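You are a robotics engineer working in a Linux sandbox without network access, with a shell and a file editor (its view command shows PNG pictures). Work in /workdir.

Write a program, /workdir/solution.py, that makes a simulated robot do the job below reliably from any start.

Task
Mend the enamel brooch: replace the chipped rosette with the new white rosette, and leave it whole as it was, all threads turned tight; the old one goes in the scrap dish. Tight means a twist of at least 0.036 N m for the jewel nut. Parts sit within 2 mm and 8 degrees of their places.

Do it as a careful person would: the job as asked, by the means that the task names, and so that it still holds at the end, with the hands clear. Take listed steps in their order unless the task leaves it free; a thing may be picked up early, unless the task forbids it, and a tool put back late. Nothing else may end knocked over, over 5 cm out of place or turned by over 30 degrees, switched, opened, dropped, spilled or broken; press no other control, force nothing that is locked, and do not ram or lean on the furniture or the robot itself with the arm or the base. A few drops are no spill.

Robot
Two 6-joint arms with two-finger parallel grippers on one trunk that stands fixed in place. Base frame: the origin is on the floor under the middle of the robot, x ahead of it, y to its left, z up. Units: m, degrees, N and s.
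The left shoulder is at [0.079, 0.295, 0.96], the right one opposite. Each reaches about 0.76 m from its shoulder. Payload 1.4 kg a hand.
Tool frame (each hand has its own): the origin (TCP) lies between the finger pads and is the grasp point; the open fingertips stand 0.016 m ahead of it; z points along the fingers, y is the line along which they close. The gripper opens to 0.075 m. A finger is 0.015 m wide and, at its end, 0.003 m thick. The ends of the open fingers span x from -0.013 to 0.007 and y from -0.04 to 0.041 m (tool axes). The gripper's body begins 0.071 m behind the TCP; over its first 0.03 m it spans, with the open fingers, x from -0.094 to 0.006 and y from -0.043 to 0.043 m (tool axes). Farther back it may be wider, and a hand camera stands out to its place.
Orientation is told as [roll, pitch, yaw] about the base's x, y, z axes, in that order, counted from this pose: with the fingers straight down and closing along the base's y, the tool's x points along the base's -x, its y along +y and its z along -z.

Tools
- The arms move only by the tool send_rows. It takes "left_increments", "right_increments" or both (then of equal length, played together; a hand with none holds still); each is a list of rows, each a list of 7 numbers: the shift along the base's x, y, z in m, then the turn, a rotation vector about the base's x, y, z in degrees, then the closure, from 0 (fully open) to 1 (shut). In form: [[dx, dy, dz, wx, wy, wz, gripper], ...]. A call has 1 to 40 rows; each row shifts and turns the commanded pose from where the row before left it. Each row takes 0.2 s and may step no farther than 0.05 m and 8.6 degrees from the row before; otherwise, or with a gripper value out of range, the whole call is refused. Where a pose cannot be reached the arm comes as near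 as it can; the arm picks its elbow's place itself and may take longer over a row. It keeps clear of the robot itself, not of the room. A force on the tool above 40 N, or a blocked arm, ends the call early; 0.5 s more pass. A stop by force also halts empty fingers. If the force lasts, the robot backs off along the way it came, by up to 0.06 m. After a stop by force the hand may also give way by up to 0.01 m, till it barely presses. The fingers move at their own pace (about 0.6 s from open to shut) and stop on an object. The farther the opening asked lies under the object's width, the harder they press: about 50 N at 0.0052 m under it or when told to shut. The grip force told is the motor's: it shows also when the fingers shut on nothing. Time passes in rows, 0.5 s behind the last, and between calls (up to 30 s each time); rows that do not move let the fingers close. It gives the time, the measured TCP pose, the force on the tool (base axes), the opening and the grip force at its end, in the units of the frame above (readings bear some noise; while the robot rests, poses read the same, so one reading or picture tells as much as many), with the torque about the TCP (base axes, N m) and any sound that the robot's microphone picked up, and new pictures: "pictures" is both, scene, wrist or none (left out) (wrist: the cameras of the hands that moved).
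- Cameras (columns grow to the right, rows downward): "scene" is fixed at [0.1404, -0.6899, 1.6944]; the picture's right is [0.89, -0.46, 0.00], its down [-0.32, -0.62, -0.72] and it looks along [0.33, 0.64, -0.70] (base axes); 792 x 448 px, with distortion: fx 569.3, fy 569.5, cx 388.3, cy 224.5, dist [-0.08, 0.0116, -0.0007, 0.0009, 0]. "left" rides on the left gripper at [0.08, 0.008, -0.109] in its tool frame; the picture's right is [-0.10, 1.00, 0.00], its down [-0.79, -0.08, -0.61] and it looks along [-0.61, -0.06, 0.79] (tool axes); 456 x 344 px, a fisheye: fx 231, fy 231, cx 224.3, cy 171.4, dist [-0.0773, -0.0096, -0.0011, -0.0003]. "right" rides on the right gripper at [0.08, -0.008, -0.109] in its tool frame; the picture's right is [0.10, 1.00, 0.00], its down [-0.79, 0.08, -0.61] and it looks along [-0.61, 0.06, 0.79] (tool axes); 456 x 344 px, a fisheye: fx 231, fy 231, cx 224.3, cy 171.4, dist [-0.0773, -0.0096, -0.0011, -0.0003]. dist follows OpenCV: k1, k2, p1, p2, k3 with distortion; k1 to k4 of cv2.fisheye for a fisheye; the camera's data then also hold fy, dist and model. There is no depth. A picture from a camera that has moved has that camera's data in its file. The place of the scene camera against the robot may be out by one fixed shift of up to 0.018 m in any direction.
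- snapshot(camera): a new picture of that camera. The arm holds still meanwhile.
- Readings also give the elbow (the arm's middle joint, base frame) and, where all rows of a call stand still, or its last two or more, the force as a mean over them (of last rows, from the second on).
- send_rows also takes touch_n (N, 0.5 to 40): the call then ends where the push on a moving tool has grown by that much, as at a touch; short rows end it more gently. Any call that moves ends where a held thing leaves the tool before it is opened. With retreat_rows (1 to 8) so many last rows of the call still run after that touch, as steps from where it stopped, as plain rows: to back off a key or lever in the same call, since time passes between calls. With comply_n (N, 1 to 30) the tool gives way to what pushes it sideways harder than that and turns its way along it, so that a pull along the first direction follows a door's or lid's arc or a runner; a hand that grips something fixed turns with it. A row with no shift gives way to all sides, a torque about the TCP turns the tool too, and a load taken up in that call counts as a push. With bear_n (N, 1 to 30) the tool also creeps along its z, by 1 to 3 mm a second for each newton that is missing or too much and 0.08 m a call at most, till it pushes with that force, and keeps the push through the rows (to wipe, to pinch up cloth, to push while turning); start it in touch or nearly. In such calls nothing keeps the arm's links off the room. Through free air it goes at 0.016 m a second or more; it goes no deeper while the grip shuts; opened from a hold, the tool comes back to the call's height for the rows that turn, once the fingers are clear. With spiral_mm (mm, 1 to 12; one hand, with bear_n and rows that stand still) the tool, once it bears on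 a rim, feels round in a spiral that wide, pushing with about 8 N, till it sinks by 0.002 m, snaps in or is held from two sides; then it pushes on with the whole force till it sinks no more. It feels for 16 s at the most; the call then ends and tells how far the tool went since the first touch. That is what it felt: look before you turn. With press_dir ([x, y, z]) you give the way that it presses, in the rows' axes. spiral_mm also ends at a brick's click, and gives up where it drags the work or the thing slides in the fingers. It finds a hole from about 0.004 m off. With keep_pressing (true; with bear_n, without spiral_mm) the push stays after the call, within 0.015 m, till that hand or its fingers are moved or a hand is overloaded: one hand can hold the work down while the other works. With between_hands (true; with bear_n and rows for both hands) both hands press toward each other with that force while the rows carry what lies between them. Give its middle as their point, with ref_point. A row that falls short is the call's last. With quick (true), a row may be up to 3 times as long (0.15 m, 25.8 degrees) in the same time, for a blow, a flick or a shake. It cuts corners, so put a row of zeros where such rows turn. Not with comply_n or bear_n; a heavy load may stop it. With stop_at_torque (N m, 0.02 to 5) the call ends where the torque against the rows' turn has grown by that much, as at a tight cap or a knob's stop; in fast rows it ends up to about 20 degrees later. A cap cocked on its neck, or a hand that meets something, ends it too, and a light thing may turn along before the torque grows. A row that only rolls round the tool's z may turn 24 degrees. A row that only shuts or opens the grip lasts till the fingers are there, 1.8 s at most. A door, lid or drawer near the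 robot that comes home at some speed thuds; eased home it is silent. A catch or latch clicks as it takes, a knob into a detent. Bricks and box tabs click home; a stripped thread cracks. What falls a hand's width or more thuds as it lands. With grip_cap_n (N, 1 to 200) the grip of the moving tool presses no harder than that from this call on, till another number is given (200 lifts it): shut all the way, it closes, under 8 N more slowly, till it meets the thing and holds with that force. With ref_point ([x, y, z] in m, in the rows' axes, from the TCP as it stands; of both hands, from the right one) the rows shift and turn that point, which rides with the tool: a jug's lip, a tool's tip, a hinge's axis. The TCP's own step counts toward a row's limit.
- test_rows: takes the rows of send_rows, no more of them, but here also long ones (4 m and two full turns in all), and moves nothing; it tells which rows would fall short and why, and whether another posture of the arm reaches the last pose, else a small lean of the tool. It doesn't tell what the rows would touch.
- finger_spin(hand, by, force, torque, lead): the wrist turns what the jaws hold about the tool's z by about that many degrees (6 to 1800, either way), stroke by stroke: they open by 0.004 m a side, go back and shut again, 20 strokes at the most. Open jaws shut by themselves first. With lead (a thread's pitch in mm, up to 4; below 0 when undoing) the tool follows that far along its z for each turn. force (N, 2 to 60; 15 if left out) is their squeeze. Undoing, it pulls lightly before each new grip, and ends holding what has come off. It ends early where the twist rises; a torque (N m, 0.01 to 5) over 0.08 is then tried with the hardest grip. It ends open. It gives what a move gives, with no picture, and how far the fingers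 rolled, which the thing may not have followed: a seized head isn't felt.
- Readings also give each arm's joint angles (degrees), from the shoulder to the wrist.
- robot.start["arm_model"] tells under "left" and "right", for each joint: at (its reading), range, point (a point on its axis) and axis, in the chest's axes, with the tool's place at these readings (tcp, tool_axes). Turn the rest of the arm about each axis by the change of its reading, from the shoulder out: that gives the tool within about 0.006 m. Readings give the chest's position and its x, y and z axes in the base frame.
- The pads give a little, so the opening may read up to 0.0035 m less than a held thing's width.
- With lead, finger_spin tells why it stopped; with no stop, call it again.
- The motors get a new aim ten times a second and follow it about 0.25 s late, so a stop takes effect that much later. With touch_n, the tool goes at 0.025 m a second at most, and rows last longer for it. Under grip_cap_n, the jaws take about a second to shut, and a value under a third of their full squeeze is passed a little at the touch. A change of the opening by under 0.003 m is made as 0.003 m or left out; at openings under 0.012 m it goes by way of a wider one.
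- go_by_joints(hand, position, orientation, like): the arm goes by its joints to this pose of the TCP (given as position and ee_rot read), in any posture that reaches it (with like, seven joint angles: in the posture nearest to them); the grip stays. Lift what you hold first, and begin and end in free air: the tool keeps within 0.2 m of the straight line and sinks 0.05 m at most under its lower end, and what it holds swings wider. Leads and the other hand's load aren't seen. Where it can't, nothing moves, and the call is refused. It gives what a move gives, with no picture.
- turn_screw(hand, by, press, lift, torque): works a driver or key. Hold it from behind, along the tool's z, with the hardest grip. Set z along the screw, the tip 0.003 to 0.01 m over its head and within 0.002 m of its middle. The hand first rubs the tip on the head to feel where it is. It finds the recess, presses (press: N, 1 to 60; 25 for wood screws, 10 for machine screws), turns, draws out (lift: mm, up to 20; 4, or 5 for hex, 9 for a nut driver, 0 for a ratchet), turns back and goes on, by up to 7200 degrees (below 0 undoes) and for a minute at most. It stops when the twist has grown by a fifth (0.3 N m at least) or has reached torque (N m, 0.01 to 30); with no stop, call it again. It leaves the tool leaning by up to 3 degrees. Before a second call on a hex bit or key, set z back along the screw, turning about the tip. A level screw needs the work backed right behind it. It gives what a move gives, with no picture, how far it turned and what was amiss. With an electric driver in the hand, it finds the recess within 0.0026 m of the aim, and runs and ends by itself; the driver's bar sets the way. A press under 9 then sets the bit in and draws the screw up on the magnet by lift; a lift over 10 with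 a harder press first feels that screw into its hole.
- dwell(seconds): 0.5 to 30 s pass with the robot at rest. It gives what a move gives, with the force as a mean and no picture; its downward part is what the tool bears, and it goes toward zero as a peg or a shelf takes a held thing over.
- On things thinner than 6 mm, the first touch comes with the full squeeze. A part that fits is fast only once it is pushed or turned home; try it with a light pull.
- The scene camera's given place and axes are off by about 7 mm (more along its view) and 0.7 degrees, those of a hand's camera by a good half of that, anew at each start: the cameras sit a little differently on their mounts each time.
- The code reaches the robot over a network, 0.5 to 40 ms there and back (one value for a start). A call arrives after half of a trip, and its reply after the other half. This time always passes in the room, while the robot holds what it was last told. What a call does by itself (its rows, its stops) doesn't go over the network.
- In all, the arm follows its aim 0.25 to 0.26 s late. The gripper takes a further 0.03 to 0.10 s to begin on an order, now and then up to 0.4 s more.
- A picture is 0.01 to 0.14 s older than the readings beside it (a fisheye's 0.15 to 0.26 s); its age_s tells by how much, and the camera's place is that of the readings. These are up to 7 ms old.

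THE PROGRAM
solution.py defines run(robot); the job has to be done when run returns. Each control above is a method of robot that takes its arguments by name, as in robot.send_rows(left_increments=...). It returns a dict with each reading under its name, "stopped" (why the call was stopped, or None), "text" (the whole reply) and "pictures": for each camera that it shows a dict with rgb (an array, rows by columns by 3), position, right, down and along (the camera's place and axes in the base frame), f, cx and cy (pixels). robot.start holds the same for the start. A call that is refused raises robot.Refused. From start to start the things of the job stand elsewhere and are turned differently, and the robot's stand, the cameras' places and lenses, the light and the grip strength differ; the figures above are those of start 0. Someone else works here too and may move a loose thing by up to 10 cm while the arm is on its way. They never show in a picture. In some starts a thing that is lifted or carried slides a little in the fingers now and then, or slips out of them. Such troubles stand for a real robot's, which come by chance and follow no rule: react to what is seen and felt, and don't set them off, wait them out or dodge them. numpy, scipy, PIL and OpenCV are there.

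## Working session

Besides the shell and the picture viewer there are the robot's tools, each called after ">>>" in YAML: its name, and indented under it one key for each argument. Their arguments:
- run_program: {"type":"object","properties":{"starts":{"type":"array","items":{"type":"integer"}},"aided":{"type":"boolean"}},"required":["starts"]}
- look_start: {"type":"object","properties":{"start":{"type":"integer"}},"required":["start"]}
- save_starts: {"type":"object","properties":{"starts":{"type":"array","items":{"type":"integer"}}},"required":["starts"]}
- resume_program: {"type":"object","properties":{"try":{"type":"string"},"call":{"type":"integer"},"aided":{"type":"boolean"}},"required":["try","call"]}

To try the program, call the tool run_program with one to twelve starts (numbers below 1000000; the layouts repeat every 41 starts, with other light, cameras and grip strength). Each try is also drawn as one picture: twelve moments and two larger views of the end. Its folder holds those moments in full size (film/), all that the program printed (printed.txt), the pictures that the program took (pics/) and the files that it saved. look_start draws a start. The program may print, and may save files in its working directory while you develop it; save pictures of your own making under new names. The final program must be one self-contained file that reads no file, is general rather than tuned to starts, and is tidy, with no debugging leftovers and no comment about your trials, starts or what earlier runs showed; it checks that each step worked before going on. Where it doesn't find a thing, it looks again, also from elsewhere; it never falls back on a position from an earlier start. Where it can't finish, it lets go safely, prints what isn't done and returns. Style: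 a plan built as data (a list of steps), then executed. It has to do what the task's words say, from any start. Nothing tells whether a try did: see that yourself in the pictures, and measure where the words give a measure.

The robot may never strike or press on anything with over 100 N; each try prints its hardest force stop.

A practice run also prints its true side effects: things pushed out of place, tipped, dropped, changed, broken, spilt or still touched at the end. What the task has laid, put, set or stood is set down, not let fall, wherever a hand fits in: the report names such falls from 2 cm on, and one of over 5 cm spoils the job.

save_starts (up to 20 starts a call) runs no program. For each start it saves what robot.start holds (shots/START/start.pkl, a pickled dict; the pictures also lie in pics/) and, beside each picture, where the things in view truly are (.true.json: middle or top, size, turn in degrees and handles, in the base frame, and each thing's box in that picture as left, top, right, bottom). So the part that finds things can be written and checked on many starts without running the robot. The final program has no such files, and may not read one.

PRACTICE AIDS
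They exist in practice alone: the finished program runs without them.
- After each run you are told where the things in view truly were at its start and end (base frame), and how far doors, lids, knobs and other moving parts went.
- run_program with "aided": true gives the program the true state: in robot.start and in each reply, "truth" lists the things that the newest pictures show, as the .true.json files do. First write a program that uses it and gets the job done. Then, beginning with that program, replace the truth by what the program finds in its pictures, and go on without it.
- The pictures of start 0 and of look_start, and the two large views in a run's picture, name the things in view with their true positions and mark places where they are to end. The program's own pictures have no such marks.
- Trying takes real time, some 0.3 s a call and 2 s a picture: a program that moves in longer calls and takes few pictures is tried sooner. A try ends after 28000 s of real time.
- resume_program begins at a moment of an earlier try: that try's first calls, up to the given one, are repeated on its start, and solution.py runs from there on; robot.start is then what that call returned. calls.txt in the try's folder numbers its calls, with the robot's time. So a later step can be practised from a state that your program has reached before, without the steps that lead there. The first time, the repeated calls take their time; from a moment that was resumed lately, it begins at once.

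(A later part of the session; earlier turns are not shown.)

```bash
    def leave_on_post(self):
        thing = self.release()
        z = TOP - LEAD_IN - PITCH * max(self.screwed, 0) / 360 if thing is self.nut else thing.seat
        thing.pose, thing.on_post = shift(*self.back.place[:2], z) @ turn("z", yaw_of(thing.pose)), True

    # -- the nut

    def stroke_range(self):
        """The lean and the two hand yaws between which the nut is turned."""
        middle, nut = self.arm.heading(self.back.place), shift(z=TOP)
        for lean, half in ((10, 90), (10, 75), (13, 75), (16, 70), (19, 60), (22, 45)):
            if self.arm.ease([self.grip_at(nut, yaw, lean) for yaw in middle + np.linspace(-half, half, 5)]) > 12:
                return lean, middle - half, middle + half
        raise Trouble("the nut is out of the arm's reach")

    def grip_nut(self, yaw, lean, squeeze=SQUEEZE):
        """Swings the open fingers round the nut to this yaw and shuts them on it."""
        def grip():
            return self.grip_at(self.nut.pose, yaw, lean)

        arm = self.arm
        arm.set_opening(.036)
        if np.linalg.norm(arm.miss(grip())[:3]) < .006:
            arm.go(grip(), free=False)
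        else:
            self.travel(shift(z=.02) @ grip())
            self.align(lambda: shift(z=.014) @ grip(), .002, .003)
        self.align(grip, .0008, .0008)
        self.close_on(self.nut, squeeze)

    def turn_nut(self, angle, rise=0., **options):
        """Turns the gripped nut about the post. Tells whether a rising twist ended the turn."""
        arm, axis, before = self.arm, shift(*self.back.place), hand_yaw(self.arm.tool)
        target = shift(z=rise) @ axis @ turn("z", angle) @ inv(axis) @ arm.tool
        try:
            arm.go(target, free=False, point=apply(inv(arm.tool), self.nut.place), **options)
        except Stopped as stop:
            if "torque" not in str(stop):
                raise
        arm.jostled()
        gone = angle / 2 + wrap(hand_yaw(arm.tool) - before - angle / 2)
        self.screwed = min(self.screwed - gone, THREAD)
        self.nut.pose[2, 3] = TOP - LEAD_IN - PITCH * max(self.screwed, 0) / 360
        log_turn(self, angle, gone)
        return bool(arm.reading["stopped"])

    def comes_off(self):
        """Pulls the held nut up a little and tells whether the brooch stayed behind; if not, sets it back."""
        rosette = self.things["pink rosette"]
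        self.look()
        self.follow_up(rosette)
        start, before = self.arm.tool, rosette.pose.copy()
        self.push(shift(z=.0045) @ start, .001)
        misses = []
        for guess in (before, self.arm.tool @ inv(start) @ before):
            T = self.see(rosette, guess, ANYWHERE)
            misses.append(1 if T is None else np.linalg.norm((T - guess)[:2, 3]))
        log("pull", (self.arm.tool - start)[2, 3] * 1e3, np.array(misses) * 1e3)
        if misses[0] < misses[1] and self.held.place[2] > TOP + .001:
            return True
        self.push(shift(z=-.0005) @ start, .001)
        return False

    def unscrew(self):
        """Turns the nut until it comes away in the fingers."""
        lean, low, high = self.stroke_range()
        stroke, middle = high - low, (high + low) / 2
        log("strokes", lean, low, high)
        while self.screwed > .6 * stroke:
            left = self.screwed - stroke / 2
            angle = left / np.ceil(left / stroke)
            self.grip_nut(middle - angle / 2, lean, 40. if self.screwed > THREAD - 90 else SQUEEZE)
            self.turn_nut(angle)
        for _ in range(12):
            inward = stroke / 3 * (self.screwed <= 0)       # a nut that was pressed back has to take anew
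            self.grip_nut(low + inward, lean)
            self.hold(self.nut)
            if inward:
                self.turn_nut(-inward)
            self.turn_nut(stroke, .0005)
            if self.comes_off():
                self.screwed = 0.
                return self.rise()
            self.leave_on_post()
        raise Trouble("the nut does not come off")

    def start_nut(self):
        """Takes the nut, sets it on the post and turns it until its thread holds."""
        lean, low, high = self.stroke_range()
        self.take(self.nut, leans=[lean])
        for _ in range(3):
            yaw = np.clip(0, low + 110, high)
            self.meet_post(yaw_of(self.nut.pose) + wrap(yaw - hand_yaw(self.arm.tool)), LEAD_IN)
            self.screwed = 0.
            self.turn_nut(low - yaw, -.001)
            if not self.comes_off():
                return self.leave_on_post()
        raise Setback("the nut's thread does not take")

    # -- the steps

    def choose_arm(self):
        """Finds the board, in the first pictures or from further places, and parks the arm that is farther off."""
        left, right = arms = [Arm(self.robot, side) for side in ("left", "right")]
        for seer, other, y in ((right, left, None), (left, right, None), (right, left, -.05), (right, left, -.3),
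                               (left, right, .05), (left, right, .3)):
            if y is None:
                picture = seer.finger_pictures[0]
                picture.hide_hand(seer.mount, 8)
            else:
                other.park()
                seer.hover(.36, y, 10)
                picture = seer.snapshot()
            if seer.find_board(picture):
                board = inv(seer.base)
                arm, idle = sorted(arms, key=lambda a: np.linalg.norm(a.pivots[0] - board[:3, 3]))
                idle.park()
                arm.start_tracking(inv(board))
                self.arm = arm
                return
        raise Trouble("the brooch board is not to be seen")

    def survey(self):
        """Measures the camera's place on the hand, the brooch as it is, and the loose things."""
        arm = self.arm
        arm.go(next(target for target in self.lookouts() if target[2, 3] > .15))
        arm.calibrate()
        self.find_board()
        self.back.pose = shift(z=SEAT)
        for name in ("chipped rosette", "pink rosette", "yellow rosette", "jewel nut"):
            self.things[name].pose, self.things[name].on_post = shift(z=self.things[name].seat), True
        lean = next(lean for lean in LEANS if arm.ease([grip_pose(SAFE * UP, 0, lean)]) > 10 or lean == LEANS[-1])
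        for opening, height in ((.03, .09), (.05, SAFE)):
            arm.set_opening(opening)
            self.travel(grip_pose(height * UP, 0, lean))
            arm.calibrate()
        self.look()
        if not self.follow_up(self.back):
            raise Setback("the brooch is not in its holder")
        for thing in self.stack()[:3]:
            covered = self.cover(thing.seat + .001)
            T, share = thing.shape.fit_any_turn(self.picture, thing.pose, LYING * [.3, .3, 1, 1, 1, 2], covered)
            log_fit(self, thing, T, share)
            if share < .5:
                raise Setback(f"the {thing.name} is not to be seen on the brooch")
            thing.stand(T, thing.seat)
            thing.angle = yaw_of(T) - yaw_of(self.back.pose)
        self.things["new rosette"].angle = self.things["chipped rosette"].angle
        self.find(self.things["new rosette"])
        self.find_dish()

    def feel_mat(self):
        """Touches the mat with the fingertips, to learn how low they truly reach."""
        arm, probe = self.arm, self.things["yellow rosette"]

        def tool_for(spot):
            return grip_pose(spot[:3, 3], arm.heading(spot[:3, 3]) / 2)

        target = tool_for(self.free_spot(probe, tool_for))
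        arm.set_opening(2 * probe.shape.radius)
        self.travel(shift(z=.014) @ target)
        self.align(lambda: shift(z=.007) @ target, .003, .002)
        for _ in range(3):
            arm.creep(shift(z=-.004) @ target, .003, .001, free=False, stride=.002, tries=1)
            arm.jostled()
            self.look()
            log("touch", arm.tip[2] * 1e3, 180 - tilt_of(arm.tool), np.array(arm.reading[arm.side + "_ft_force"]))
        self.sink = .002
        self.rise()

    def lift_off(self, thing):
        if thing is self.nut:
            self.unscrew()
        else:
            self.take(thing)

    def lay_aside(self, name):
        thing = self.things[name]
        if not thing.on_post:
            self.find(thing)
        if thing.on_post:
            self.lift_off(thing)
            self.set_down(self.free_spot(thing, self.carrying))
            self.find(thing)
        if thing.on_post:
            raise Setback(f"the {name} is still on the post")

    def scrap(self, name):
        thing = self.things[name]
        if not thing.on_post:
            self.find(thing)
        if not self.in_dish(thing):
            self.take(thing)
            for _ in range(3):
                was = self.dish.place
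                self.travel(shift(z=SAFE) @ self.carrying(self.dish_spot()))
                self.look()
                self.find_dish()
                if np.linalg.norm(self.dish.place - was) < .012:
                    break
            self.set_down(self.dish_spot())
        self.find(thing)
        self.find_dish()
        if not self.in_dish(thing):
            raise Setback(f"the {name} is not in the dish")

    def in_dish(self, thing):
        return (np.abs(apply(inv(self.dish.pose), thing.place)[:2]) < DISH.half - .02).all()

    def aim(self, thing):
        """The yaw at which a rosette is laid: a little short of its place, as tightening drags it along."""
        yaw = yaw_of(thing.pose)
        return yaw + wrap(thing.angle + 1.5 * thing.level + 1 - yaw, thing.shape.period)

    def thread_on(self, name):
        thing = self.things[name]
        self.find(thing)
        yaw = self.aim(thing)
        if not thing.on_post or abs(yaw - yaw_of(thing.pose)) > 3:
            self.take(thing, shift(z=thing.seat) @ turn("z", yaw))
            self.meet_post(yaw, .003)
            self.slide_to(thing.seat)
            self.leave_on_post()
            self.rise()
            self.look()
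        thing.on_post = self.follow_up(thing) and np.linalg.norm((thing.place - self.back.place)[:2]) < .0018
        log("laid", thing.on_post, (thing.place - self.back.place) * 1e3, self.aim(thing) - yaw_of(thing.pose))
        if not thing.on_post or abs(self.aim(thing) - yaw_of(thing.pose)) > 3:
            raise Setback(f"the {name} does not sit in its place")

    def screw_on(self, name):
        if not self.nut.on_post:
            self.find(self.nut)
        if not self.nut.on_post:
            self.start_nut()

    def tighten(self, name):
        lean, low, high = self.stroke_range()
        for _ in range(int(2 * THREAD / (high - low))):
            self.grip_nut(high, lean)
            if self.turn_nut(low - high, -.0005, stop_at_torque=TWIST):
                log("tight?", self.screwed)
                if self.screwed > THREAD - 400:
                    break
            if self.screwed >= THREAD:
                break
        self.arm.set_opening(.036)

    def inspect(self):
        self.rise()
        self.look()
        for thing in self.stack():
            self.follow_up(thing)
        self.arm.go(shift(z=.08) @ self.arm.tool)

    # -- running the steps

    def carry_out(self, action, *arguments):
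        """Does one step, starting it afresh after each setback."""
        for attempt in range(ATTEMPTS):
            try:
                if attempt and self.arm:
                    self.recover()
                return action(self, *arguments)
            except Setback as setback:
                reason = str(setback)
                print(f"Setback: {reason}")
        raise Trouble(reason)

    def give_up(self):
        """Sets down what is held, by feel if it cannot be done by sight, and lifts the hand clear."""
        with suppress(Trouble, self.robot.Refused):
            self.recover()
        if self.held:
            with suppress(Trouble, self.robot.Refused):
                self.arm.go(shift(z=-self.arm.tip[2]) @ self.arm.tool, .004, free=False, touch_n=8)
        with suppress(Trouble, self.robot.Refused):
            self.release()
            self.rise()


ATTEMPTS = 6
PLAN = [
    ("find the board", Mender.choose_arm),
    ("measure the brooch and find the new rosette and the dish", Mender.survey),
    ("feel the mat", Mender.feel_mat),
    ("unscrew the jewel nut and lay it aside", Mender.lay_aside, "jewel nut"),
    ("lay the yellow rosette aside", Mender.lay_aside, "yellow rosette"),
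    ("lay the pink rosette aside", Mender.lay_aside, "pink rosette"),
    ("put the chipped rosette in the scrap dish", Mender.scrap, "chipped rosette"),
    ("put the new rosette on the post", Mender.thread_on, "new rosette"),
    ("put the pink rosette on the post", Mender.thread_on, "pink rosette"),
    ("put the yellow rosette on the post", Mender.thread_on, "yellow rosette"),
    ("start the jewel nut on its thread", Mender.screw_on, "jewel nut"),
    ("turn the jewel nut tight", Mender.tighten, "jewel nut"),
    ("check the brooch and take the hand clear", Mender.inspect),
]


def run(robot):
    mender = Mender(robot)
    for index, (_, *step) in enumerate(PLAN):
        try:
            mender.carry_out(*step)
        except (Trouble, robot.Refused) as trouble:
            if mender.arm:
                mender.give_up()
            print(f"Stopped, as {trouble}. Not done: " + "; ".join(title for title, *_ in PLAN[index:]) + ".")
            return
    print("The brooch is mended.")
EOF
cat > src/z_dev.py <<'EOF'


# ---- development only
import pickle as _pickle, time as _time, traceback as _tb, os as _os, copy as _copy
class Logged:
    def __init__(s, robot):
        s._r = robot; s.Refused = robot.Refused; s.old = []
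        if globals().get('RESUME'):
            s.old = _pickle.load(open('/workdir/runs/%s/log.pkl' % RESUME[0], 'rb'))[:RESUME[1] + 1]
        s.start = s.old[0][2] if s.old else robot.start
        s.log = [('start', None, s.start)]; s.last = s.start
    def __getattr__(s, name):
        def f(**k):
            if len(s.log) < len(s.old):
                n, kk, o = s.old[len(s.log)]
                assert n == name, ('replay differs', len(s.log), n, name)
                if kk != k: print('REPLAY ARGS DIFFER', len(s.log))
                s.log.append((n, kk, o)); s.last = o
                if len(s.log) == len(s.old): print('---- live from here')
                if isinstance(o, str): raise s.Refused(o)
                return o
            try: o = getattr(s._r, name)(**k)
            except s.Refused as e:
                s.log.append((name, k, str(e))); print('REFUSED', e); raise
            if o.get('stopped'): print(len(s.log), 'STOPPED', o['stopped'])
            for l in o['text'].split('\n'):
                if l and not l.startswith(('left', 'right', 'chest', 'time', 'picture')) and name != 'snapshot': print('   TEXT', len(s.log), l[:200])
            s.log.append((name, k, o)); s.last = o
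            return o
        return f
NOTES = []; STATES = {}
class Until(Exception): pass
def until(n):
    if len(ROBOT.log) - 1 >= n: raise Until
def mark(*a, **k): NOTES.append((len(ROBOT.log) - 1, a, k))
def tr(*names):
    o = [o for _, _, o in ROBOT.log if isinstance(o, dict) and o.get('truth')]
    if not o: return ''
    b = np.array([t for t in ROBOT.start['truth'] if t['name'] == 'brooch board'][0]['centre']) - [0, 0, .007]
    return ' | '.join('%s %s y%d t%s' % (t['name'].split()[-1 if t['name'].startswith(('brooch', 'scrap')) else 0], np.round((t['centre'] - b) * 1e3).astype(int), t.get('yaw'), t.get('tilt'))
                      for n in names for t in o[-1]['truth'] if t['name'].startswith(n) and 'centre' in t)
def log(*a):
    if 'ROBOT' in globals(): print(len(ROBOT.log) - 1, *[np.round(x, 2) if isinstance(x, (float, tuple)) else x for x in a], '\n      ' + tr(*WATCH) if a[0] in ('=====', 'pushed', 'slide', 'pull', 'over post', 'laid', 'RECOVER', 'tight?') and tr(*WATCH) else '')
WATCH = ('jewel', 'yellow', 'pink', 'chipped', 'new', 'brooch back', 'brooch board', 'scrap')
def log_look(m, ok):
    a, p = m.arm, m.picture
    mark('look', camera=p.camera, mount=a.mount, tag='', things={k: None if t.pose is None else t.pose.copy() for k, t in m.things.items()}, held=m.held and m.held.name)
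    log('look', ok, '%.2f' % p.share, 'tip', a.tip * 1e3, 'tilt %.1f yaw %.1f open %.1f' % (180 - tilt_of(a.tool), hand_yaw(a.tool), a.opening * 1e3), 'jump', p.jump[:3] * 1e3 if ok else '')
def log_fit(m, t, T, share):
    if T is not None: log('     fit', t.name, T[:3, 3] * 1e3, 'yaw %.1f tilt %.1f share %.3f' % (yaw_of(T), tilt_of(T), share), *(('in hand', (apply(inv(m.arm.tool), T[:3, 3]) - TIP) * 1e3) if t is m.held else ()))
def log_align(m, T, point): log('     miss', m.arm.miss(T, point) * [1e3, 1e3, 1e3, 1, 1, 1])
def log_turn(m, angle, gone):
    a = m.arm; r = a.reading; s = a.side
    log('TURN %.1f gone %.1f screwed %.0f' % (angle, gone, m.screwed), 'tip', a.tip * 1e3, 'F', np.array(r[s + '_ft_force']), 'T', np.array(r[s + '_wrist_torque']), 'open %.1f grip %.1f' % (a.opening * 1e3, r[s + '_grip_force']), 'cmd-q', a.command - a.bias - a.q, r['stopped'])
def _dump(m):
    plain = lambda o, skip: {k: _copy.deepcopy(v) for k, v in o.__dict__.items() if k not in skip}
    return dict(m=plain(m, ('robot', 'arm', 'things', 'back', 'nut', 'dish', 'held', 'picture')), held=m.held and m.held.name,
                arm=plain(m.arm, ('robot', 'finger_pictures')), things={k: plain(t, ('shape',)) for k, t in m.things.items()},
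                picture=m.picture and plain(m.picture, ()))
def _load(m, s):
    m.__dict__.update(s['m']); m.held = s['held'] and m.things[s['held']]
    m.arm = Arm(m.robot, s['arm']['side']); m.arm.__dict__.update(s['arm'])
    for k, t in s['things'].items(): m.things[k].__dict__.update(t)
    if s['picture']: m.picture = Picture.__new__(Picture); m.picture.__dict__.update(s['picture'])
_carry, _recover, _count = Mender.carry_out, Mender.recover, [0]
def _carry_out(m, action, *a):
    i = _count[0]; _count[0] += 1
    if globals().get('JUMP'):
        S = _pickle.load(open('/workdir/runs/%s/states.pkl' % JUMP[0], 'rb'))[JUMP[1]]
        if i < S['index']: return
        if i == S['index']:
            _load(m, S); ROBOT.log = _pickle.load(open('/workdir/runs/%s/log.pkl' % JUMP[0], 'rb'))[:JUMP[1] + 1]; ROBOT.start = ROBOT.log[0][2]
            if globals().get('EXPERIMENT'): EXPERIMENT(m); raise Until
    if m.arm: STATES[len(ROBOT.log) - 1] = dict(_dump(m), index=i)
    log('=====', action.__name__, *a)
    if globals().get('LAST') is not None and i > LAST: raise Until
    return _carry(m, action, *a)
def _rec(m):
    log('RECOVER'); _recover(m)
Mender.carry_out, Mender.recover = _carry_out, _rec
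_run = run
def run(robot):
    global ROBOT
    ROBOT = Logged(robot); t = _time.time()
    np.set_printoptions(precision=2, suppress=True, linewidth=200)
    try: _run(ROBOT)
    except Until: pass
    finally:
        _pickle.dump(ROBOT.log, open('log.pkl', 'wb')); _pickle.dump(NOTES, open('notes.pkl', 'wb')); _pickle.dump(STATES, open('states.pkl', 'wb'))
        print('real', round(_time.time() - t), 'cpu', round(_time.process_time()), 'calls', len(ROBOT.log))
EOF
./build.sh && python3 -m pyflakes solution.py 2>/dev/null | head; du -sh runs; df -h . | tail -1; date
```

```text
1016M	runs
/dev/vda        252G  2.7G   79G   4% /
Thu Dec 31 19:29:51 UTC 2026
```

>>> run_program:
  starts: [2,7,24,16]
  aided: true

```text
start 2: the program ran to its end; ended at 584 s after 438 calls; force stops 0; side effects: none; picture: runs/025_start2/film.png
truly, at the start (base frame, m): new white rosette middle [0.368, 0.125, 0.77], turned -80.0 degrees; pink rosette middle [0.408, 0.03, 0.794], turned -90.0 degrees; yellow rosette middle [0.408, 0.03, 0.8], turned -90.0 degrees; jewel nut middle [0.408, 0.03, 0.809], turned -90.0 degrees; chipped rosette middle [0.408, 0.03, 0.789], turned -90.0 degrees; scrap dish top [0.428, -0.13, 0.763], turned 180.0 degrees; brooch back middle [0.397, 0.03, 0.791], turned -90.0 degrees; scrap dish middle [0.428, -0.13, 0.768], turned -90.0 degrees; brooch board middle [0.408, 0.03, 0.766], turned -90.0 degrees; orange earring card middle [0.58, 0.25, 0.753], turned -85.0 degrees; brooch leaflet middle [0.652, -0.02, 0.883], turned -90.0 degrees; padded mailer middle [0.63, -0.32, 0.757], turned -88.0 degrees; purple earring card middle [0.665, 0.245, 0.753], turned -94.0 degrees
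truly, at the end (base frame, m): new white rosette middle [0.368, 0.125, 0.77], turned -80.0 degrees; pink rosette middle [0.421, 0.165, 0.762], turned -88.0 degrees; yellow rosette middle [0.332, 0.061, 0.762], turned -88.0 degrees; jewel nut middle [0.349, -0.031, 0.765], turned -16.0 degrees; chipped rosette middle [0.357, 0.028, 0.778], turned -116.0 degrees; scrap dish top [0.428, -0.13, 0.763], turned 180.0 degrees; brooch back middle [0.397, 0.03, 0.791], turned -91.0 degrees; brooch board middle [0.408, 0.03, 0.766], turned -90.0 degrees; scrap dish middle [0.428, -0.13, 0.768], turned -90.0 degrees; brooch leaflet middle [0.652, -0.02, 0.883], turned -90.0 degrees; orange earring card middle [0.58, 0.25, 0.753], turned -85.0 degrees; purple earring card middle [0.665, 0.245, 0.753], turned -94.0 degrees; scarf middle [0.464, -0.544, 0.773], its own corners [[0.435, -0.571, 0.755], [0.385, -0.63, 0.797], [0.397, -0.458, 0.75], [0.499, -0.441, 0.75]], 23% lying open; padded mailer middle [0.63, -0.32, 0.757], turned -88.0 degrees; green earring card middle [0.75, 0.25, 0.753], turned -88.0 degrees; thank you card middle [0.65, 0.375, 0.75], turned -94.0 degrees
   3] y-88 t0 | pink [ 13 135   3] y-88 t0 | chipped [ 1  0 39] y-88 t0 | new [-40  95  11] y-80 t0 | back [-11   0  32] y-90 t0 | board [0 0 7] y-90 t0 | dish [  20 -160    9] y-90 t0
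420 look True 1.00 tip [ 0.47  0.16 46.56] tilt 0.1 yaw -20.3 open 53.8 jump [-0.08  0.66 -0.34] 
420      fit chipped rosette [ 0.75 -0.39 43.84] yaw 2.3 tilt 1.1 share 0.782 in hand [-0.45 -0.41  2.72] 
420      fit back [ 0.82 -0.46 26.97] yaw -0.0 tilt 0.1 share 1.000 
420 slide [ 0.73 -0.38 43.86] 
      jewel [-59 -61   6] y-16 t0 | yellow [-76  31   3] y-88 t0 | pink [ 13 135   3] y-88 t0 | chipped [ 1  0 47] y-87 t1 | new [-40  95  11] y-80 t0 | back [-11  -1  32] y-90 t0 | board [0 0 7] y-90 t0 | dish [  20 -160    9] y-90 t0
428 look True 1.00 tip [ 0.49  0.59 58.11] tilt 0.3 yaw -19.9 open 53.8 jump [0.37 0.26 0.43] 
428      fit chipped rosette [ 0.71  0.05 55.38] yaw 2.7 tilt 0.9 share 0.800 in hand [-0.4  -0.43  2.73] 
428      fit back [ 0.75  0.32 26.97] yaw 0.1 tilt 0.1 share 0.978 
428 slide [ 0.73  0.06 55.39] 
      jewel [-59 -61   6] y-16 t0 | yellow [-76  31   3] y-88 t0 | pink [ 13 135   3] y-88 t0 | chipped [ 1  0 58] y-87 t0 | new [-40  95  11] y-80 t0 | back [-11   0  32] y-90 t0 | board [0 0 7] y-90 t0 | dish [  20 -160    9] y-90 t0
Setback: the place is out of the arm's reach
429 RECOVER 
      jewel [-59 -61   6] y-16 t0 | yellow [-76  31   3] y-88 t0 | pink [ 13 135   3] y-88 t0 | chipped [ 2 -1 70] y-87 t0 | new [-40  95  11] y-80 t0 | back [-11   0  32] y-90 t0 | board [0 0 7] y-90 t0 | dish [  20 -160    9] y-90 t0
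432 RECOVER 
      jewel [-59 -61   6] y-16 t0 | yellow [-76  31   3] y-88 t0 | pink [ 13 135   3] y-88 t0 | chipped [-29   0 108] y-86 t0 | new [-40  95  11] y-80 t0 | back [-11   0  32] y-90 t0 | board [0 0 7] y-90 t0 | dish [  20 -160    9] y-90 t0
436 STOPPED stopped in row 23 (left hand): the force on the tool changed by as much as was asked; the commanded pose now lies on the row's line, as far along as the tool got
   TEXT 436 stopped in row 23 (left hand): the force on the tool changed by as much as was asked; the commanded pose now lies on the row's line, as far along as the tool got
Stopped, as there is no free spot for the chipped rosette. Not done: put the chipped rosette in the scrap dish; put the new rosette on the post; put the pink rosette on the post; put the yellow rosette on the post; start the jewel nut on its thread; turn the jewel nut tight; check the brooch and take the hand clear.
real 698 cpu 9 calls 439

start 7: the program ran to its end; ended at 527 s after 346 calls; force stops 0; side effects: none; picture: runs/025_start7/film.png
truly, at the start (base frame, m): new white rosette middle [0.368, 0.025, 0.77], turned -80.0 degrees; pink rosette middle [0.408, -0.07, 0.794], turned -90.0 degrees; yellow rosette middle [0.408, -0.07, 0.8], turned -90.0 degrees; jewel nut middle [0.408, -0.07, 0.809], turned -90.0 degrees; chipped rosette middle [0.408, -0.07, 0.789], turned -90.0 degrees; scrap dish top [0.428, -0.23, 0.763], turned 180.0 degrees; scrap dish middle [0.428, -0.23, 0.768], turned -90.0 degrees; brooch back middle [0.397, -0.07, 0.791], turned -90.0 degrees; brooch board middle [0.408, -0.07, 0.766], turned -90.0 degrees; brooch leaflet middle [0.652, -0.12, 0.883], turned -90.0 degrees; orange earring card middle [0.58,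 0.15, 0.753], turned -85.0 degrees; padded mailer middle [0.63, -0.42, 0.757], turned -88.0 degrees
truly, at the end (base frame, m): new white rosette middle [0.368, 0.025, 0.77], turned -80.0 degrees; pink rosette middle [0.408, -0.071, 0.794], turned -90.0 degrees; yellow rosette middle [0.334, -0.07, 0.762], turned -89.0 degrees; jewel nut middle [0.35, -0.13, 0.765], turned -11.0 degrees; chipped rosette middle [0.408, -0.071, 0.789], turned -90.0 degrees; scrap dish top [0.428, -0.23, 0.763], turned 180.0 degrees; brooch back middle [0.397, -0.071, 0.791], turned -90.0 degrees; brooch board middle [0.408, -0.07, 0.766], turned -90.0 degrees; scrap dish middle [0.428, -0.23, 0.768], turned -90.0 degrees; brooch leaflet middle [0.652, -0.12, 0.883], turned -90.0 degrees; orange earring card middle [0.58, 0.15, 0.753], turned -85.0 degrees; purple earring card middle [0.665, 0.145, 0.753], turned -94.0 degrees; order slip middle [0.595, 0.42, 0.75], turned -90.0 degrees
 tilt 0.1 share 0.917 
316      miss [ -0.77   0.59 -10.28  -0.     0.22  -0.16] 
321 look False 0.00 tip [-74.92   0.03   9.62] tilt 1.4 yaw 30.7 open 26.2 jump  
Setback: the board is not where it was
321 RECOVER 
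      jewel [-58 -60   6] y-11 t0 | yellow [-74   0   9] y-89 t0 | pink [ 0 -1 35] y-90 t0 | chipped [ 0 -1 30] y-90 t0 | new [-40  95  11] y-80 t0 | back [-11  -1  32] y-90 t0 | board [0 0 7] y-90 t0 | dish [  20 -160    9] y-90 t0
327 look True 0.99 tip [-76.4    0.6   72.88] tilt 1.1 yaw 30.9 open 26.2 jump [ 0.39  1.98 -0.34] 
327      fit yellow rosette [-76.64   0.6   69.42] yaw -29.2 tilt 0.1 share 1.000 in hand [0.15 0.13 3.46] 
327      fit back [ 0.99 -0.47 27.  ] yaw -0.4 tilt 0.0 share 0.875 
329 look True 1.00 tip [-75.52   1.16  19.07] tilt 1.2 yaw 30.8 open 26.2 jump [ 0.18 -0.02  0.57] 
329      fit yellow rosette [-75.55   1.05  15.61] yaw -29.7 tilt 0.3 share 1.000 in hand [ 0.01 -0.08  3.46] 
329      fit back [ 0.04  0.72 26.98] yaw 0.7 tilt 0.2 share 0.962 
329      miss [ 0.63 -1.1  -9.61  0.2  -0.01 -0.1 ] 
332 look False 0.00 tip [-74.84  -0.06  10.11] tilt 1.6 yaw 30.8 open 26.2 jump  
Setback: the board is not where it was
332 RECOVER 
      jewel [-58 -60   6] y-11 t0 | yellow [-73  -2   9] y-90 t1 | pink [ 0 -1 35] y-90 t0 | chipped [ 0 -1 30] y-90 t0 | new [-40  95  11] y-80 t0 | back [-11  -1  32] y-90 t0 | board [0 0 7] y-90 t0 | dish [  20 -160    9] y-90 t0
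338 look True 0.98 tip [-75.92   0.14  72.2 ] tilt 1.1 yaw 30.9 open 26.2 jump [ 0.48  1.59 -0.09] 
338      fit yellow rosette [-76.23   0.21  68.73] yaw -29.3 tilt 0.2 share 1.000 in hand [0.16 0.22 3.47] 
338      fit back [ 0.77  0.04 27.  ] yaw 0.3 tilt 0.0 share 0.875 
340 look True 1.00 tip [-75.92   0.1   18.64] tilt 1.2 yaw 30.9 open 26.2 jump [ 0.25 -0.02  0.19] 
340      fit yellow rosette [-76.01   0.05  15.18] yaw -29.4 tilt 0.1 share 1.000 in hand [ 0.03 -0.    3.46] 
340      fit back [ 0.18  0.13 26.98] yaw 0.4 tilt 0.1 share 0.833 
340      miss [ 1.07 -0.08 -9.18  0.12 -0.11 -0.22] 
343 look False 0.00 tip [-75.73  -0.2   10.01] tilt 1.5 yaw 30.9 open 26.2 jump  
Stopped, as the board is not where it was. Not done: lay the yellow rosette aside; lay the pink rosette aside; put the chipped rosette in the scrap dish; put the new rosette on the post; put the pink rosette on the post; put the yellow rosette on the post; start the jewel nut on its thread; turn the jewel nut tight; check the brooch and take the hand clear.
real 638 cpu 8 calls 347

start 24: the program ran to its end; ended at 100 s after 98 calls; force stops 0; side effects: none; picture: runs/025_start24/film.png
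truly, at the start (base frame, m): new white rosette middle [0.518, 0.225, 0.77], turned -80.0 degrees; pink rosette middle [0.558, 0.13, 0.794], turned -90.0 degrees; yellow rosette middle [0.558, 0.13, 0.8], turned -90.0 degrees; jewel nut middle [0.558, 0.13, 0.809], turned -90.0 degrees; chipped rosette middle [0.558, 0.13, 0.789], turned -90.0 degrees; scrap dish top [0.578, -0.03, 0.763], turned 180.0 degrees; brooch back middle [0.547, 0.13, 0.791], turned -90.0 degrees; brooch board middle [0.558, 0.13, 0.766], turned -90.0 degrees; scrap dish middle [0.578, -0.03, 0.768], turned -90.0 degrees
truly, at the end (base frame, m): new white rosette middle [0.518, 0.225, 0.77], turned -80.0 degrees; pink rosette middle [0.558, 0.13, 0.794], turned -90.0 degrees; yellow rosette middle [0.558, 0.13, 0.8], turned -90.0 degrees; jewel nut middle [0.558, 0.13, 0.809], turned -90.0 degrees; chipped rosette middle [0.558, 0.13, 0.789], turned -90.0 degrees; scrap dish top [0.578, -0.03, 0.763], turned 180.0 degrees; brooch back middle [0.547, 0.13, 0.791], turned -90.0 degrees; brooch board middle [0.558, 0.13, 0.766], turned -90.0 degrees; scrap dish middle [0.578, -0.03, 0.768], turned -90.0 degrees; brooch leaflet middle [0.8, 0.082, 0.883], turned -91.0 degrees; orange earring card middle [0.73, 0.35, 0.753], turned -85.0 degrees; padded mailer middle [0.78, -0.22, 0.757], turned -88.0 degrees; thank you card middle [0.8, 0.475, 0.75], turned -94.0 degrees; scarf middle [0.614, -0.444, 0.773], its own corners [[0.585, -0.471, 0.755], [0.535, -0.53, 0.797], [0.547, -0.358, 0.75], [0.649, -0.341, 0.75]], 23% lying open
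 35.9 jump [ 2.09 -1.03  2.71] 
81      fit back [ 0.49  0.32 27.  ] yaw 0.3 tilt 0.1 share 0.958 
81      miss [-0.78 -1.13  0.32 -1.   -0.83 -0.49] 
86 look True 0.92 tip [-3.5   2.07 51.87] tilt 15.1 yaw -88.6 open 35.9 jump [ 3.6  -4.63  5.72] 
86      fit back [ 0.83  0.52 27.  ] yaw 0.8 tilt 0.0 share 0.667 
86      miss [ 4.33 -1.54 -3.07 -1.03 -1.91 -0.08] 
Setback: the hand does not get to its place
91 RECOVER 
      jewel [ 0  0 50] y-90 t0 | yellow [ 0  0 41] y-90 t0 | pink [ 0  0 35] y-90 t0 | chipped [ 0  0 30] y-90 t0 | new [-40  95  11] y-80 t0 | back [-11   0  32] y-90 t0 | board [0 0 7] y-90 t0 | dish [  20 -160    9] y-90 t0
Setback: the place is out of the arm's reach
92 RECOVER 
      jewel [ 0  0 50] y-90 t0 | yellow [ 0  0 41] y-90 t0 | pink [ 0  0 35] y-90 t0 | chipped [ 0  0 30] y-90 t0 | new [-40  95  11] y-80 t0 | back [-11   0  32] y-90 t0 | board [0 0 7] y-90 t0 | dish [  20 -160    9] y-90 t0
Setback: the place is out of the arm's reach
93 RECOVER 
      jewel [ 0  0 50] y-90 t0 | yellow [ 0  0 41] y-90 t0 | pink [ 0  0 35] y-90 t0 | chipped [ 0  0 30] y-90 t0 | new [-40  95  11] y-80 t0 | back [-11   0  32] y-90 t0 | board [0 0 7] y-90 t0 | dish [  20 -160    9] y-90 t0
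Setback: the place is out of the arm's reach
94 RECOVER 
      jewel [ 0  0 50] y-90 t0 | yellow [ 0  0 41] y-90 t0 | pink [ 0  0 35] y-90 t0 | chipped [ 0  0 30] y-90 t0 | new [-40  95  11] y-80 t0 | back [-11   0  32] y-90 t0 | board [0 0 7] y-90 t0 | dish [  20 -160    9] y-90 t0
Setback: the place is out of the arm's reach
95 RECOVER 
      jewel [ 0  0 50] y-90 t0 | yellow [ 0  0 41] y-90 t0 | pink [ 0  0 35] y-90 t0 | chipped [ 0  0 30] y-90 t0 | new [-40  95  11] y-80 t0 | back [-11   0  32] y-90 t0 | board [0 0 7] y-90 t0 | dish [  20 -160    9] y-90 t0
Setback: the place is out of the arm's reach
96 RECOVER 
      jewel [ 0  0 50] y-90 t0 | yellow [ 0  0 41] y-90 t0 | pink [ 0  0 35] y-90 t0 | chipped [ 0  0 30] y-90 t0 | new [-40  95  11] y-80 t0 | back [-11   0  32] y-90 t0 | board [0 0 7] y-90 t0 | dish [  20 -160    9] y-90 t0
Stopped, as the place is out of the arm's reach. Not done: unscrew the jewel nut and lay it aside; lay the yellow rosette aside; lay the pink rosette aside; put the chipped rosette in the scrap dish; put the new rosette on the post; put the pink rosette on the post; put the yellow rosette on the post; start the jewel nut on its thread; turn the jewel nut tight; check the brooch and take the hand clear.
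real 98 cpu 3 calls 99

start 16: the program ran to its end; ended at 564 s after 389 calls; force stops 0; side effects: none; picture: runs/025_start16/film.png
truly, at the start (base frame, m): new white rosette middle [0.318, 0.025, 0.77], turned -80.0 degrees; pink rosette middle [0.358, -0.07, 0.794], turned -90.0 degrees; yellow rosette middle [0.358, -0.07, 0.8], turned -90.0 degrees; jewel nut middle [0.358, -0.07, 0.809], turned -90.0 degrees; chipped rosette middle [0.358, -0.07, 0.789], turned -90.0 degrees; scrap dish top [0.378, -0.23, 0.763], turned 180.0 degrees; scrap dish middle [0.378, -0.23, 0.768], turned -90.0 degrees; brooch back middle [0.347, -0.07, 0.791], turned -90.0 degrees; brooch board middle [0.358, -0.07, 0.766], turned -90.0 degrees; brooch leaflet middle [0.602, -0.12, 0.883], turned -90.0 degrees; orange earring card middle [0.53, 0.15, 0.753], turned -85.0 degrees; padded mailer middle [0.58, -0.42, 0.757], turned -88.0 degrees; purple earring card middle [0.615, 0.145, 0.753], turned -94.0 degrees
truly, at the end (base frame, m): new white rosette middle [0.318, 0.025, 0.77], turned -80.0 degrees; pink rosette middle [0.283, -0.102, 0.762], turned -88.0 degrees; yellow rosette middle [0.371, -0.013, 0.762], turned -87.0 degrees; jewel nut middle [0.312, -0.147, 0.765], turned 13.0 degrees; chipped rosette middle [0.376, -0.228, 0.766], turned -108.0 degrees; scrap dish top [0.378, -0.23, 0.763], turned 180.0 degrees; brooch back middle [0.347, -0.07, 0.791], turned -90.0 degrees; brooch board middle [0.358, -0.07, 0.766], turned -90.0 degrees; scrap dish middle [0.378, -0.23, 0.768], turned -90.0 degrees; brooch leaflet middle [0.602, -0.12, 0.883], turned -90.0 degrees; orange earring card middle [0.53, 0.15, 0.753], turned -85.0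 degrees; purple earring card middle [0.615, 0.145, 0.753], turned -94.0 degrees; order slip middle [0.545, 0.42, 0.75], turned -90.0 degrees; thank you card middle [0.6, 0.275, 0.75], turned -94.0 degrees; flower brooch middle [0.54, 0.53, 0.754], turned 180.0 degrees; padded mailer middle [0.58, -0.42, 0.757], turned -88.0 degrees
truly, parts that move: postal scale tare button slides from 0 (shut) to 2 (open) mm: -0 at the start, -0 to -0 on the way, -0 at the end
ilt 0.6 yaw 4.1 open 65.6 jump [-1.24  0.65 -1.17] 
371      fit back [ 0.44  0.19 26.99] yaw 0.2 tilt 0.1 share 1.000 
371      fit chipped rosette [  17.77 -158.46    4.  ] yaw -18.5 tilt 0.1 share 1.000 
371      fit dish [-50.  10.   0.] yaw -90.0 tilt 0.0 share 0.019 
373 look True 0.65 tip [ -30.05 -110.35  110.79] tilt 0.3 yaw 11.4 open 65.6 jump [0.45 0.58 0.28] 
373      fit back [ 0.41  0.02 26.99] yaw 0.3 tilt 0.1 share 1.000 
373      fit dish [-54.  12.   0.] yaw -90.0 tilt 0.0 share 0.018 
375 look True 0.95 tip [-49.93   2.37 159.96] tilt 0.4 yaw 21.2 open 65.6 jump [1.65 0.61 0.05] 
375      fit back [ 0.26 -0.53 26.99] yaw 0.3 tilt 0.0 share 1.000 
375      fit dish [-54.  12.   0.] yaw -90.0 tilt 0.0 share 0.013 
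377 look True 0.89 tip [-49.38 -98.48 132.43] tilt 0.0 yaw 13.3 open 65.6 jump [-1.14 -0.91 -1.04] 
377      fit back [ 0.23 -0.01 26.99] yaw 0.2 tilt 0.1 share 1.000 
377      fit dish [-54.  12.   0.] yaw -90.0 tilt 0.0 share 0.014 
379 look True 0.91 tip [-51.94 100.42 128.88] tilt 0.2 yaw 26.4 open 65.6 jump [2.03 1.31 2.76] 
379      fit back [ 0.78 -0.07 26.99] yaw 0.2 tilt 0.2 share 1.000 
379      fit dish [ -82. -120.    0.] yaw 30.0 tilt 0.0 share 0.012 
381 look True 1.00 tip [ 27.96  60.84 119.67] tilt 0.3 yaw 20.6 open 65.6 jump [-0.88 -0.42  1.89] 
381      fit back [ 0.81  0.43 26.97] yaw 0.0 tilt 0.1 share 1.000 
381      fit dish [ 74. -56.   0.] yaw 42.0 tilt 0.0 share 0.011 
383 look True 1.00 tip [ 30.93 -60.95 118.65] tilt 0.4 yaw 13.5 open 65.6 jump [-1.01 -0.88 -0.92] 
383      fit back [ 0.6   0.41 26.98] yaw 0.1 tilt 0.1 share 1.000 
383      fit dish [-50.  14.   0.] yaw -90.0 tilt 0.0 share 0.017 
385 look True 0.79 tip [-122.55   -2.47  132.82] tilt 0.0 yaw 25.9 open 65.6 jump [ 1.28 -0.1  -1.91] 
385      fit back [ 0.3   0.01 27.  ] yaw 0.9 tilt 0.1 share 1.000 
385      fit dish [-58.  32.   0.] yaw -90.0 tilt 0.0 share 0.011 
385 RECOVER 
      jewel [-46 -77   6] y13 t0 | yellow [13 57  3] y-87 t0 | pink [-75 -32   3] y-88 t0 | chipped [  18 -158    7] y-108 t0 | new [-40  95  11] y-80 t0 | back [-11   0  32] y-90 t0 | board [0 0 7] y-90 t0 | dish [  20 -160    9] y-90 t0
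Stopped, as the scrap dish is not to be seen. Not done: put the chipped rosette in the scrap dish; put the new rosette on the post; put the pink rosette on the post; put the yellow rosette on the post; start the jewel nut on its thread; turn the jewel nut tight; check the brooch and take the hand clear.
real 694 cpu 17 calls 390
```

```bash
cd /workdir; ls -la --time-style=full-iso runs/025_start*/log.pkl; for s in 2 7 24 16; do echo "#### $s"; grep -E "=====|Setback|touch|mount|strokes|pull|take|STOPPED|Stopped" runs/025_start$s/printed.txt | cut -c1-150; done
```

```text
-rw-r--r-- 1 agent agent 55853748 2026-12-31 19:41:59.368149947 +0000 runs/025_start16/log.pkl
-rw-r--r-- 1 agent agent 54732074 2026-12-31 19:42:02.620150065 +0000 runs/025_start2/log.pkl
-rw-r--r-- 1 agent agent 11814350 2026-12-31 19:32:02.688128138 +0000 runs/025_start24/log.pkl
-rw-r--r-- 1 agent agent 49051582 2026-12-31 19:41:02.668147874 +0000 runs/025_start7/log.pkl
#### 2
0 ===== choose_arm 
1 ===== survey 
3 mount [-0.01 -2.12 -5.61] 0.33 
8 mount [-0.23 -1.75 -5.45] 0.29 
11 mount [-0.38 -1.83 -5.31] 0.27 
12 ===== feel_mat 
26 touch 2.24 0.02 [ 2.  -1.5  2.3] 
32 touch 2.13 0.18 [ 0.4 -0.7  1.1] 
36 touch 2.18 0.24 [ 1.6 -0.8  2.4] 
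37 ===== lay_aside jewel nut 
37 strokes 10 -127.1 52.9 
230 pull 3.5 [0.38 2.78] 
250 ===== lay_aside yellow rosette 
250 take yellow rosette -28.99 0 
312 ===== lay_aside pink rosette 
312 take pink rosette -26.39 0 
376 ===== scrap chipped rosette 
376 take chipped rosette -22.85 0 
Setback: the place is out of the arm's reach
436 STOPPED stopped in row 23 (left hand): the force on the tool changed by as much as was asked; the commanded pose now lies on the row's line, as fa
Stopped, as there is no free spot for the chipped rosette. Not done: put the chipped rosette in the scrap dish; put the new rosette on the post; put t
#### 7
0 ===== choose_arm 
1 ===== survey 
3 mount [ 0.05  2.5  -3.45] 0.38 
8 mount [-0.35  1.88 -2.63] 0.34 
11 mount [-0.32  1.74 -2.71] 0.29 
12 ===== feel_mat 
27 touch 2.64 0.24 [ 0.2 -0.2  2.2] 
31 touch 2.68 0.2 [-1.8 -0.3  1.6] 
35 touch 2.74 0.26 [-1.2  0.8  2.3] 
36 ===== lay_aside jewel nut 
36 strokes 10 -55.89 124.11 
210 pull 4.75 [0.3 3.2] 
227 ===== lay_aside yellow rosette 
227 take yellow rosette 29.99 0 
Setback: the board is not where it was
Setback: the board is not where it was
Setback: the board is not where it was
Setback: the board is not where it was
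Setback: the board is not where it was
Setback: the board is not where it was
Stopped, as the board is not where it was. Not done: lay the yellow rosette aside; lay the pink rosette aside; put the chipped rosette in the scrap di
#### 24
0 ===== choose_arm 
1 ===== survey 
3 mount [-6.3   1.56  4.83] 0.28 
8 mount [-6.43  1.97  5.11] 0.23 
11 mount [-6.66  1.93  5.27] 0.22 
12 ===== feel_mat 
30 touch 1.8 0.09 [ 1.9 -0.2  2.1] 
34 touch 1.82 0.09 [ 0.7 -0.2  0.3] 
38 touch 1.79 0.07 [-0.1 -0.7  1.1] 
39 ===== lay_aside jewel nut 
39 strokes 16 -89.32 50.68 
Setback: the hand does not get to its place
Setback: the place is out of the arm's reach
Setback: the place is out of the arm's reach
Setback: the place is out of the arm's reach
Setback: the place is out of the arm's reach
Setback: the place is out of the arm's reach
Stopped, as the place is out of the arm's reach. Not done: unscrew the jewel nut and lay it aside; lay the yellow rosette aside; lay the pink rosette 
#### 16
0 ===== choose_arm 
1 ===== survey 
3 mount [-2.9   3.02  0.11] 0.3 
8 mount [-2.92  3.28  0.17] 0.26 
11 mount [-3.1   3.32  0.2 ] 0.23 
12 ===== feel_mat 
25 touch 2.04 0.52 [ 1.  -0.2  2.2] 
29 touch 2.04 0.51 [-0.1  0.2  1.3] 
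33 touch 2.08 0.52 [1.6 0.8 2.3] 
34 ===== lay_aside jewel nut 
34 strokes 10 -51.42 128.58 
178 pull 3.76 [0.11 3.05] 
193 ===== lay_aside yellow rosette 
193 take yellow rosette 29.16 0 
259 ===== lay_aside pink rosette 
259 take pink rosette 33.22 0 
305 ===== scrap chipped rosette 
305 take chipped rosette 22.44 0 
Stopped, as the scrap dish is not to be seen. Not done: put the chipped rosette in the scrap dish; put the new rosette on the post; put the pink roset
```

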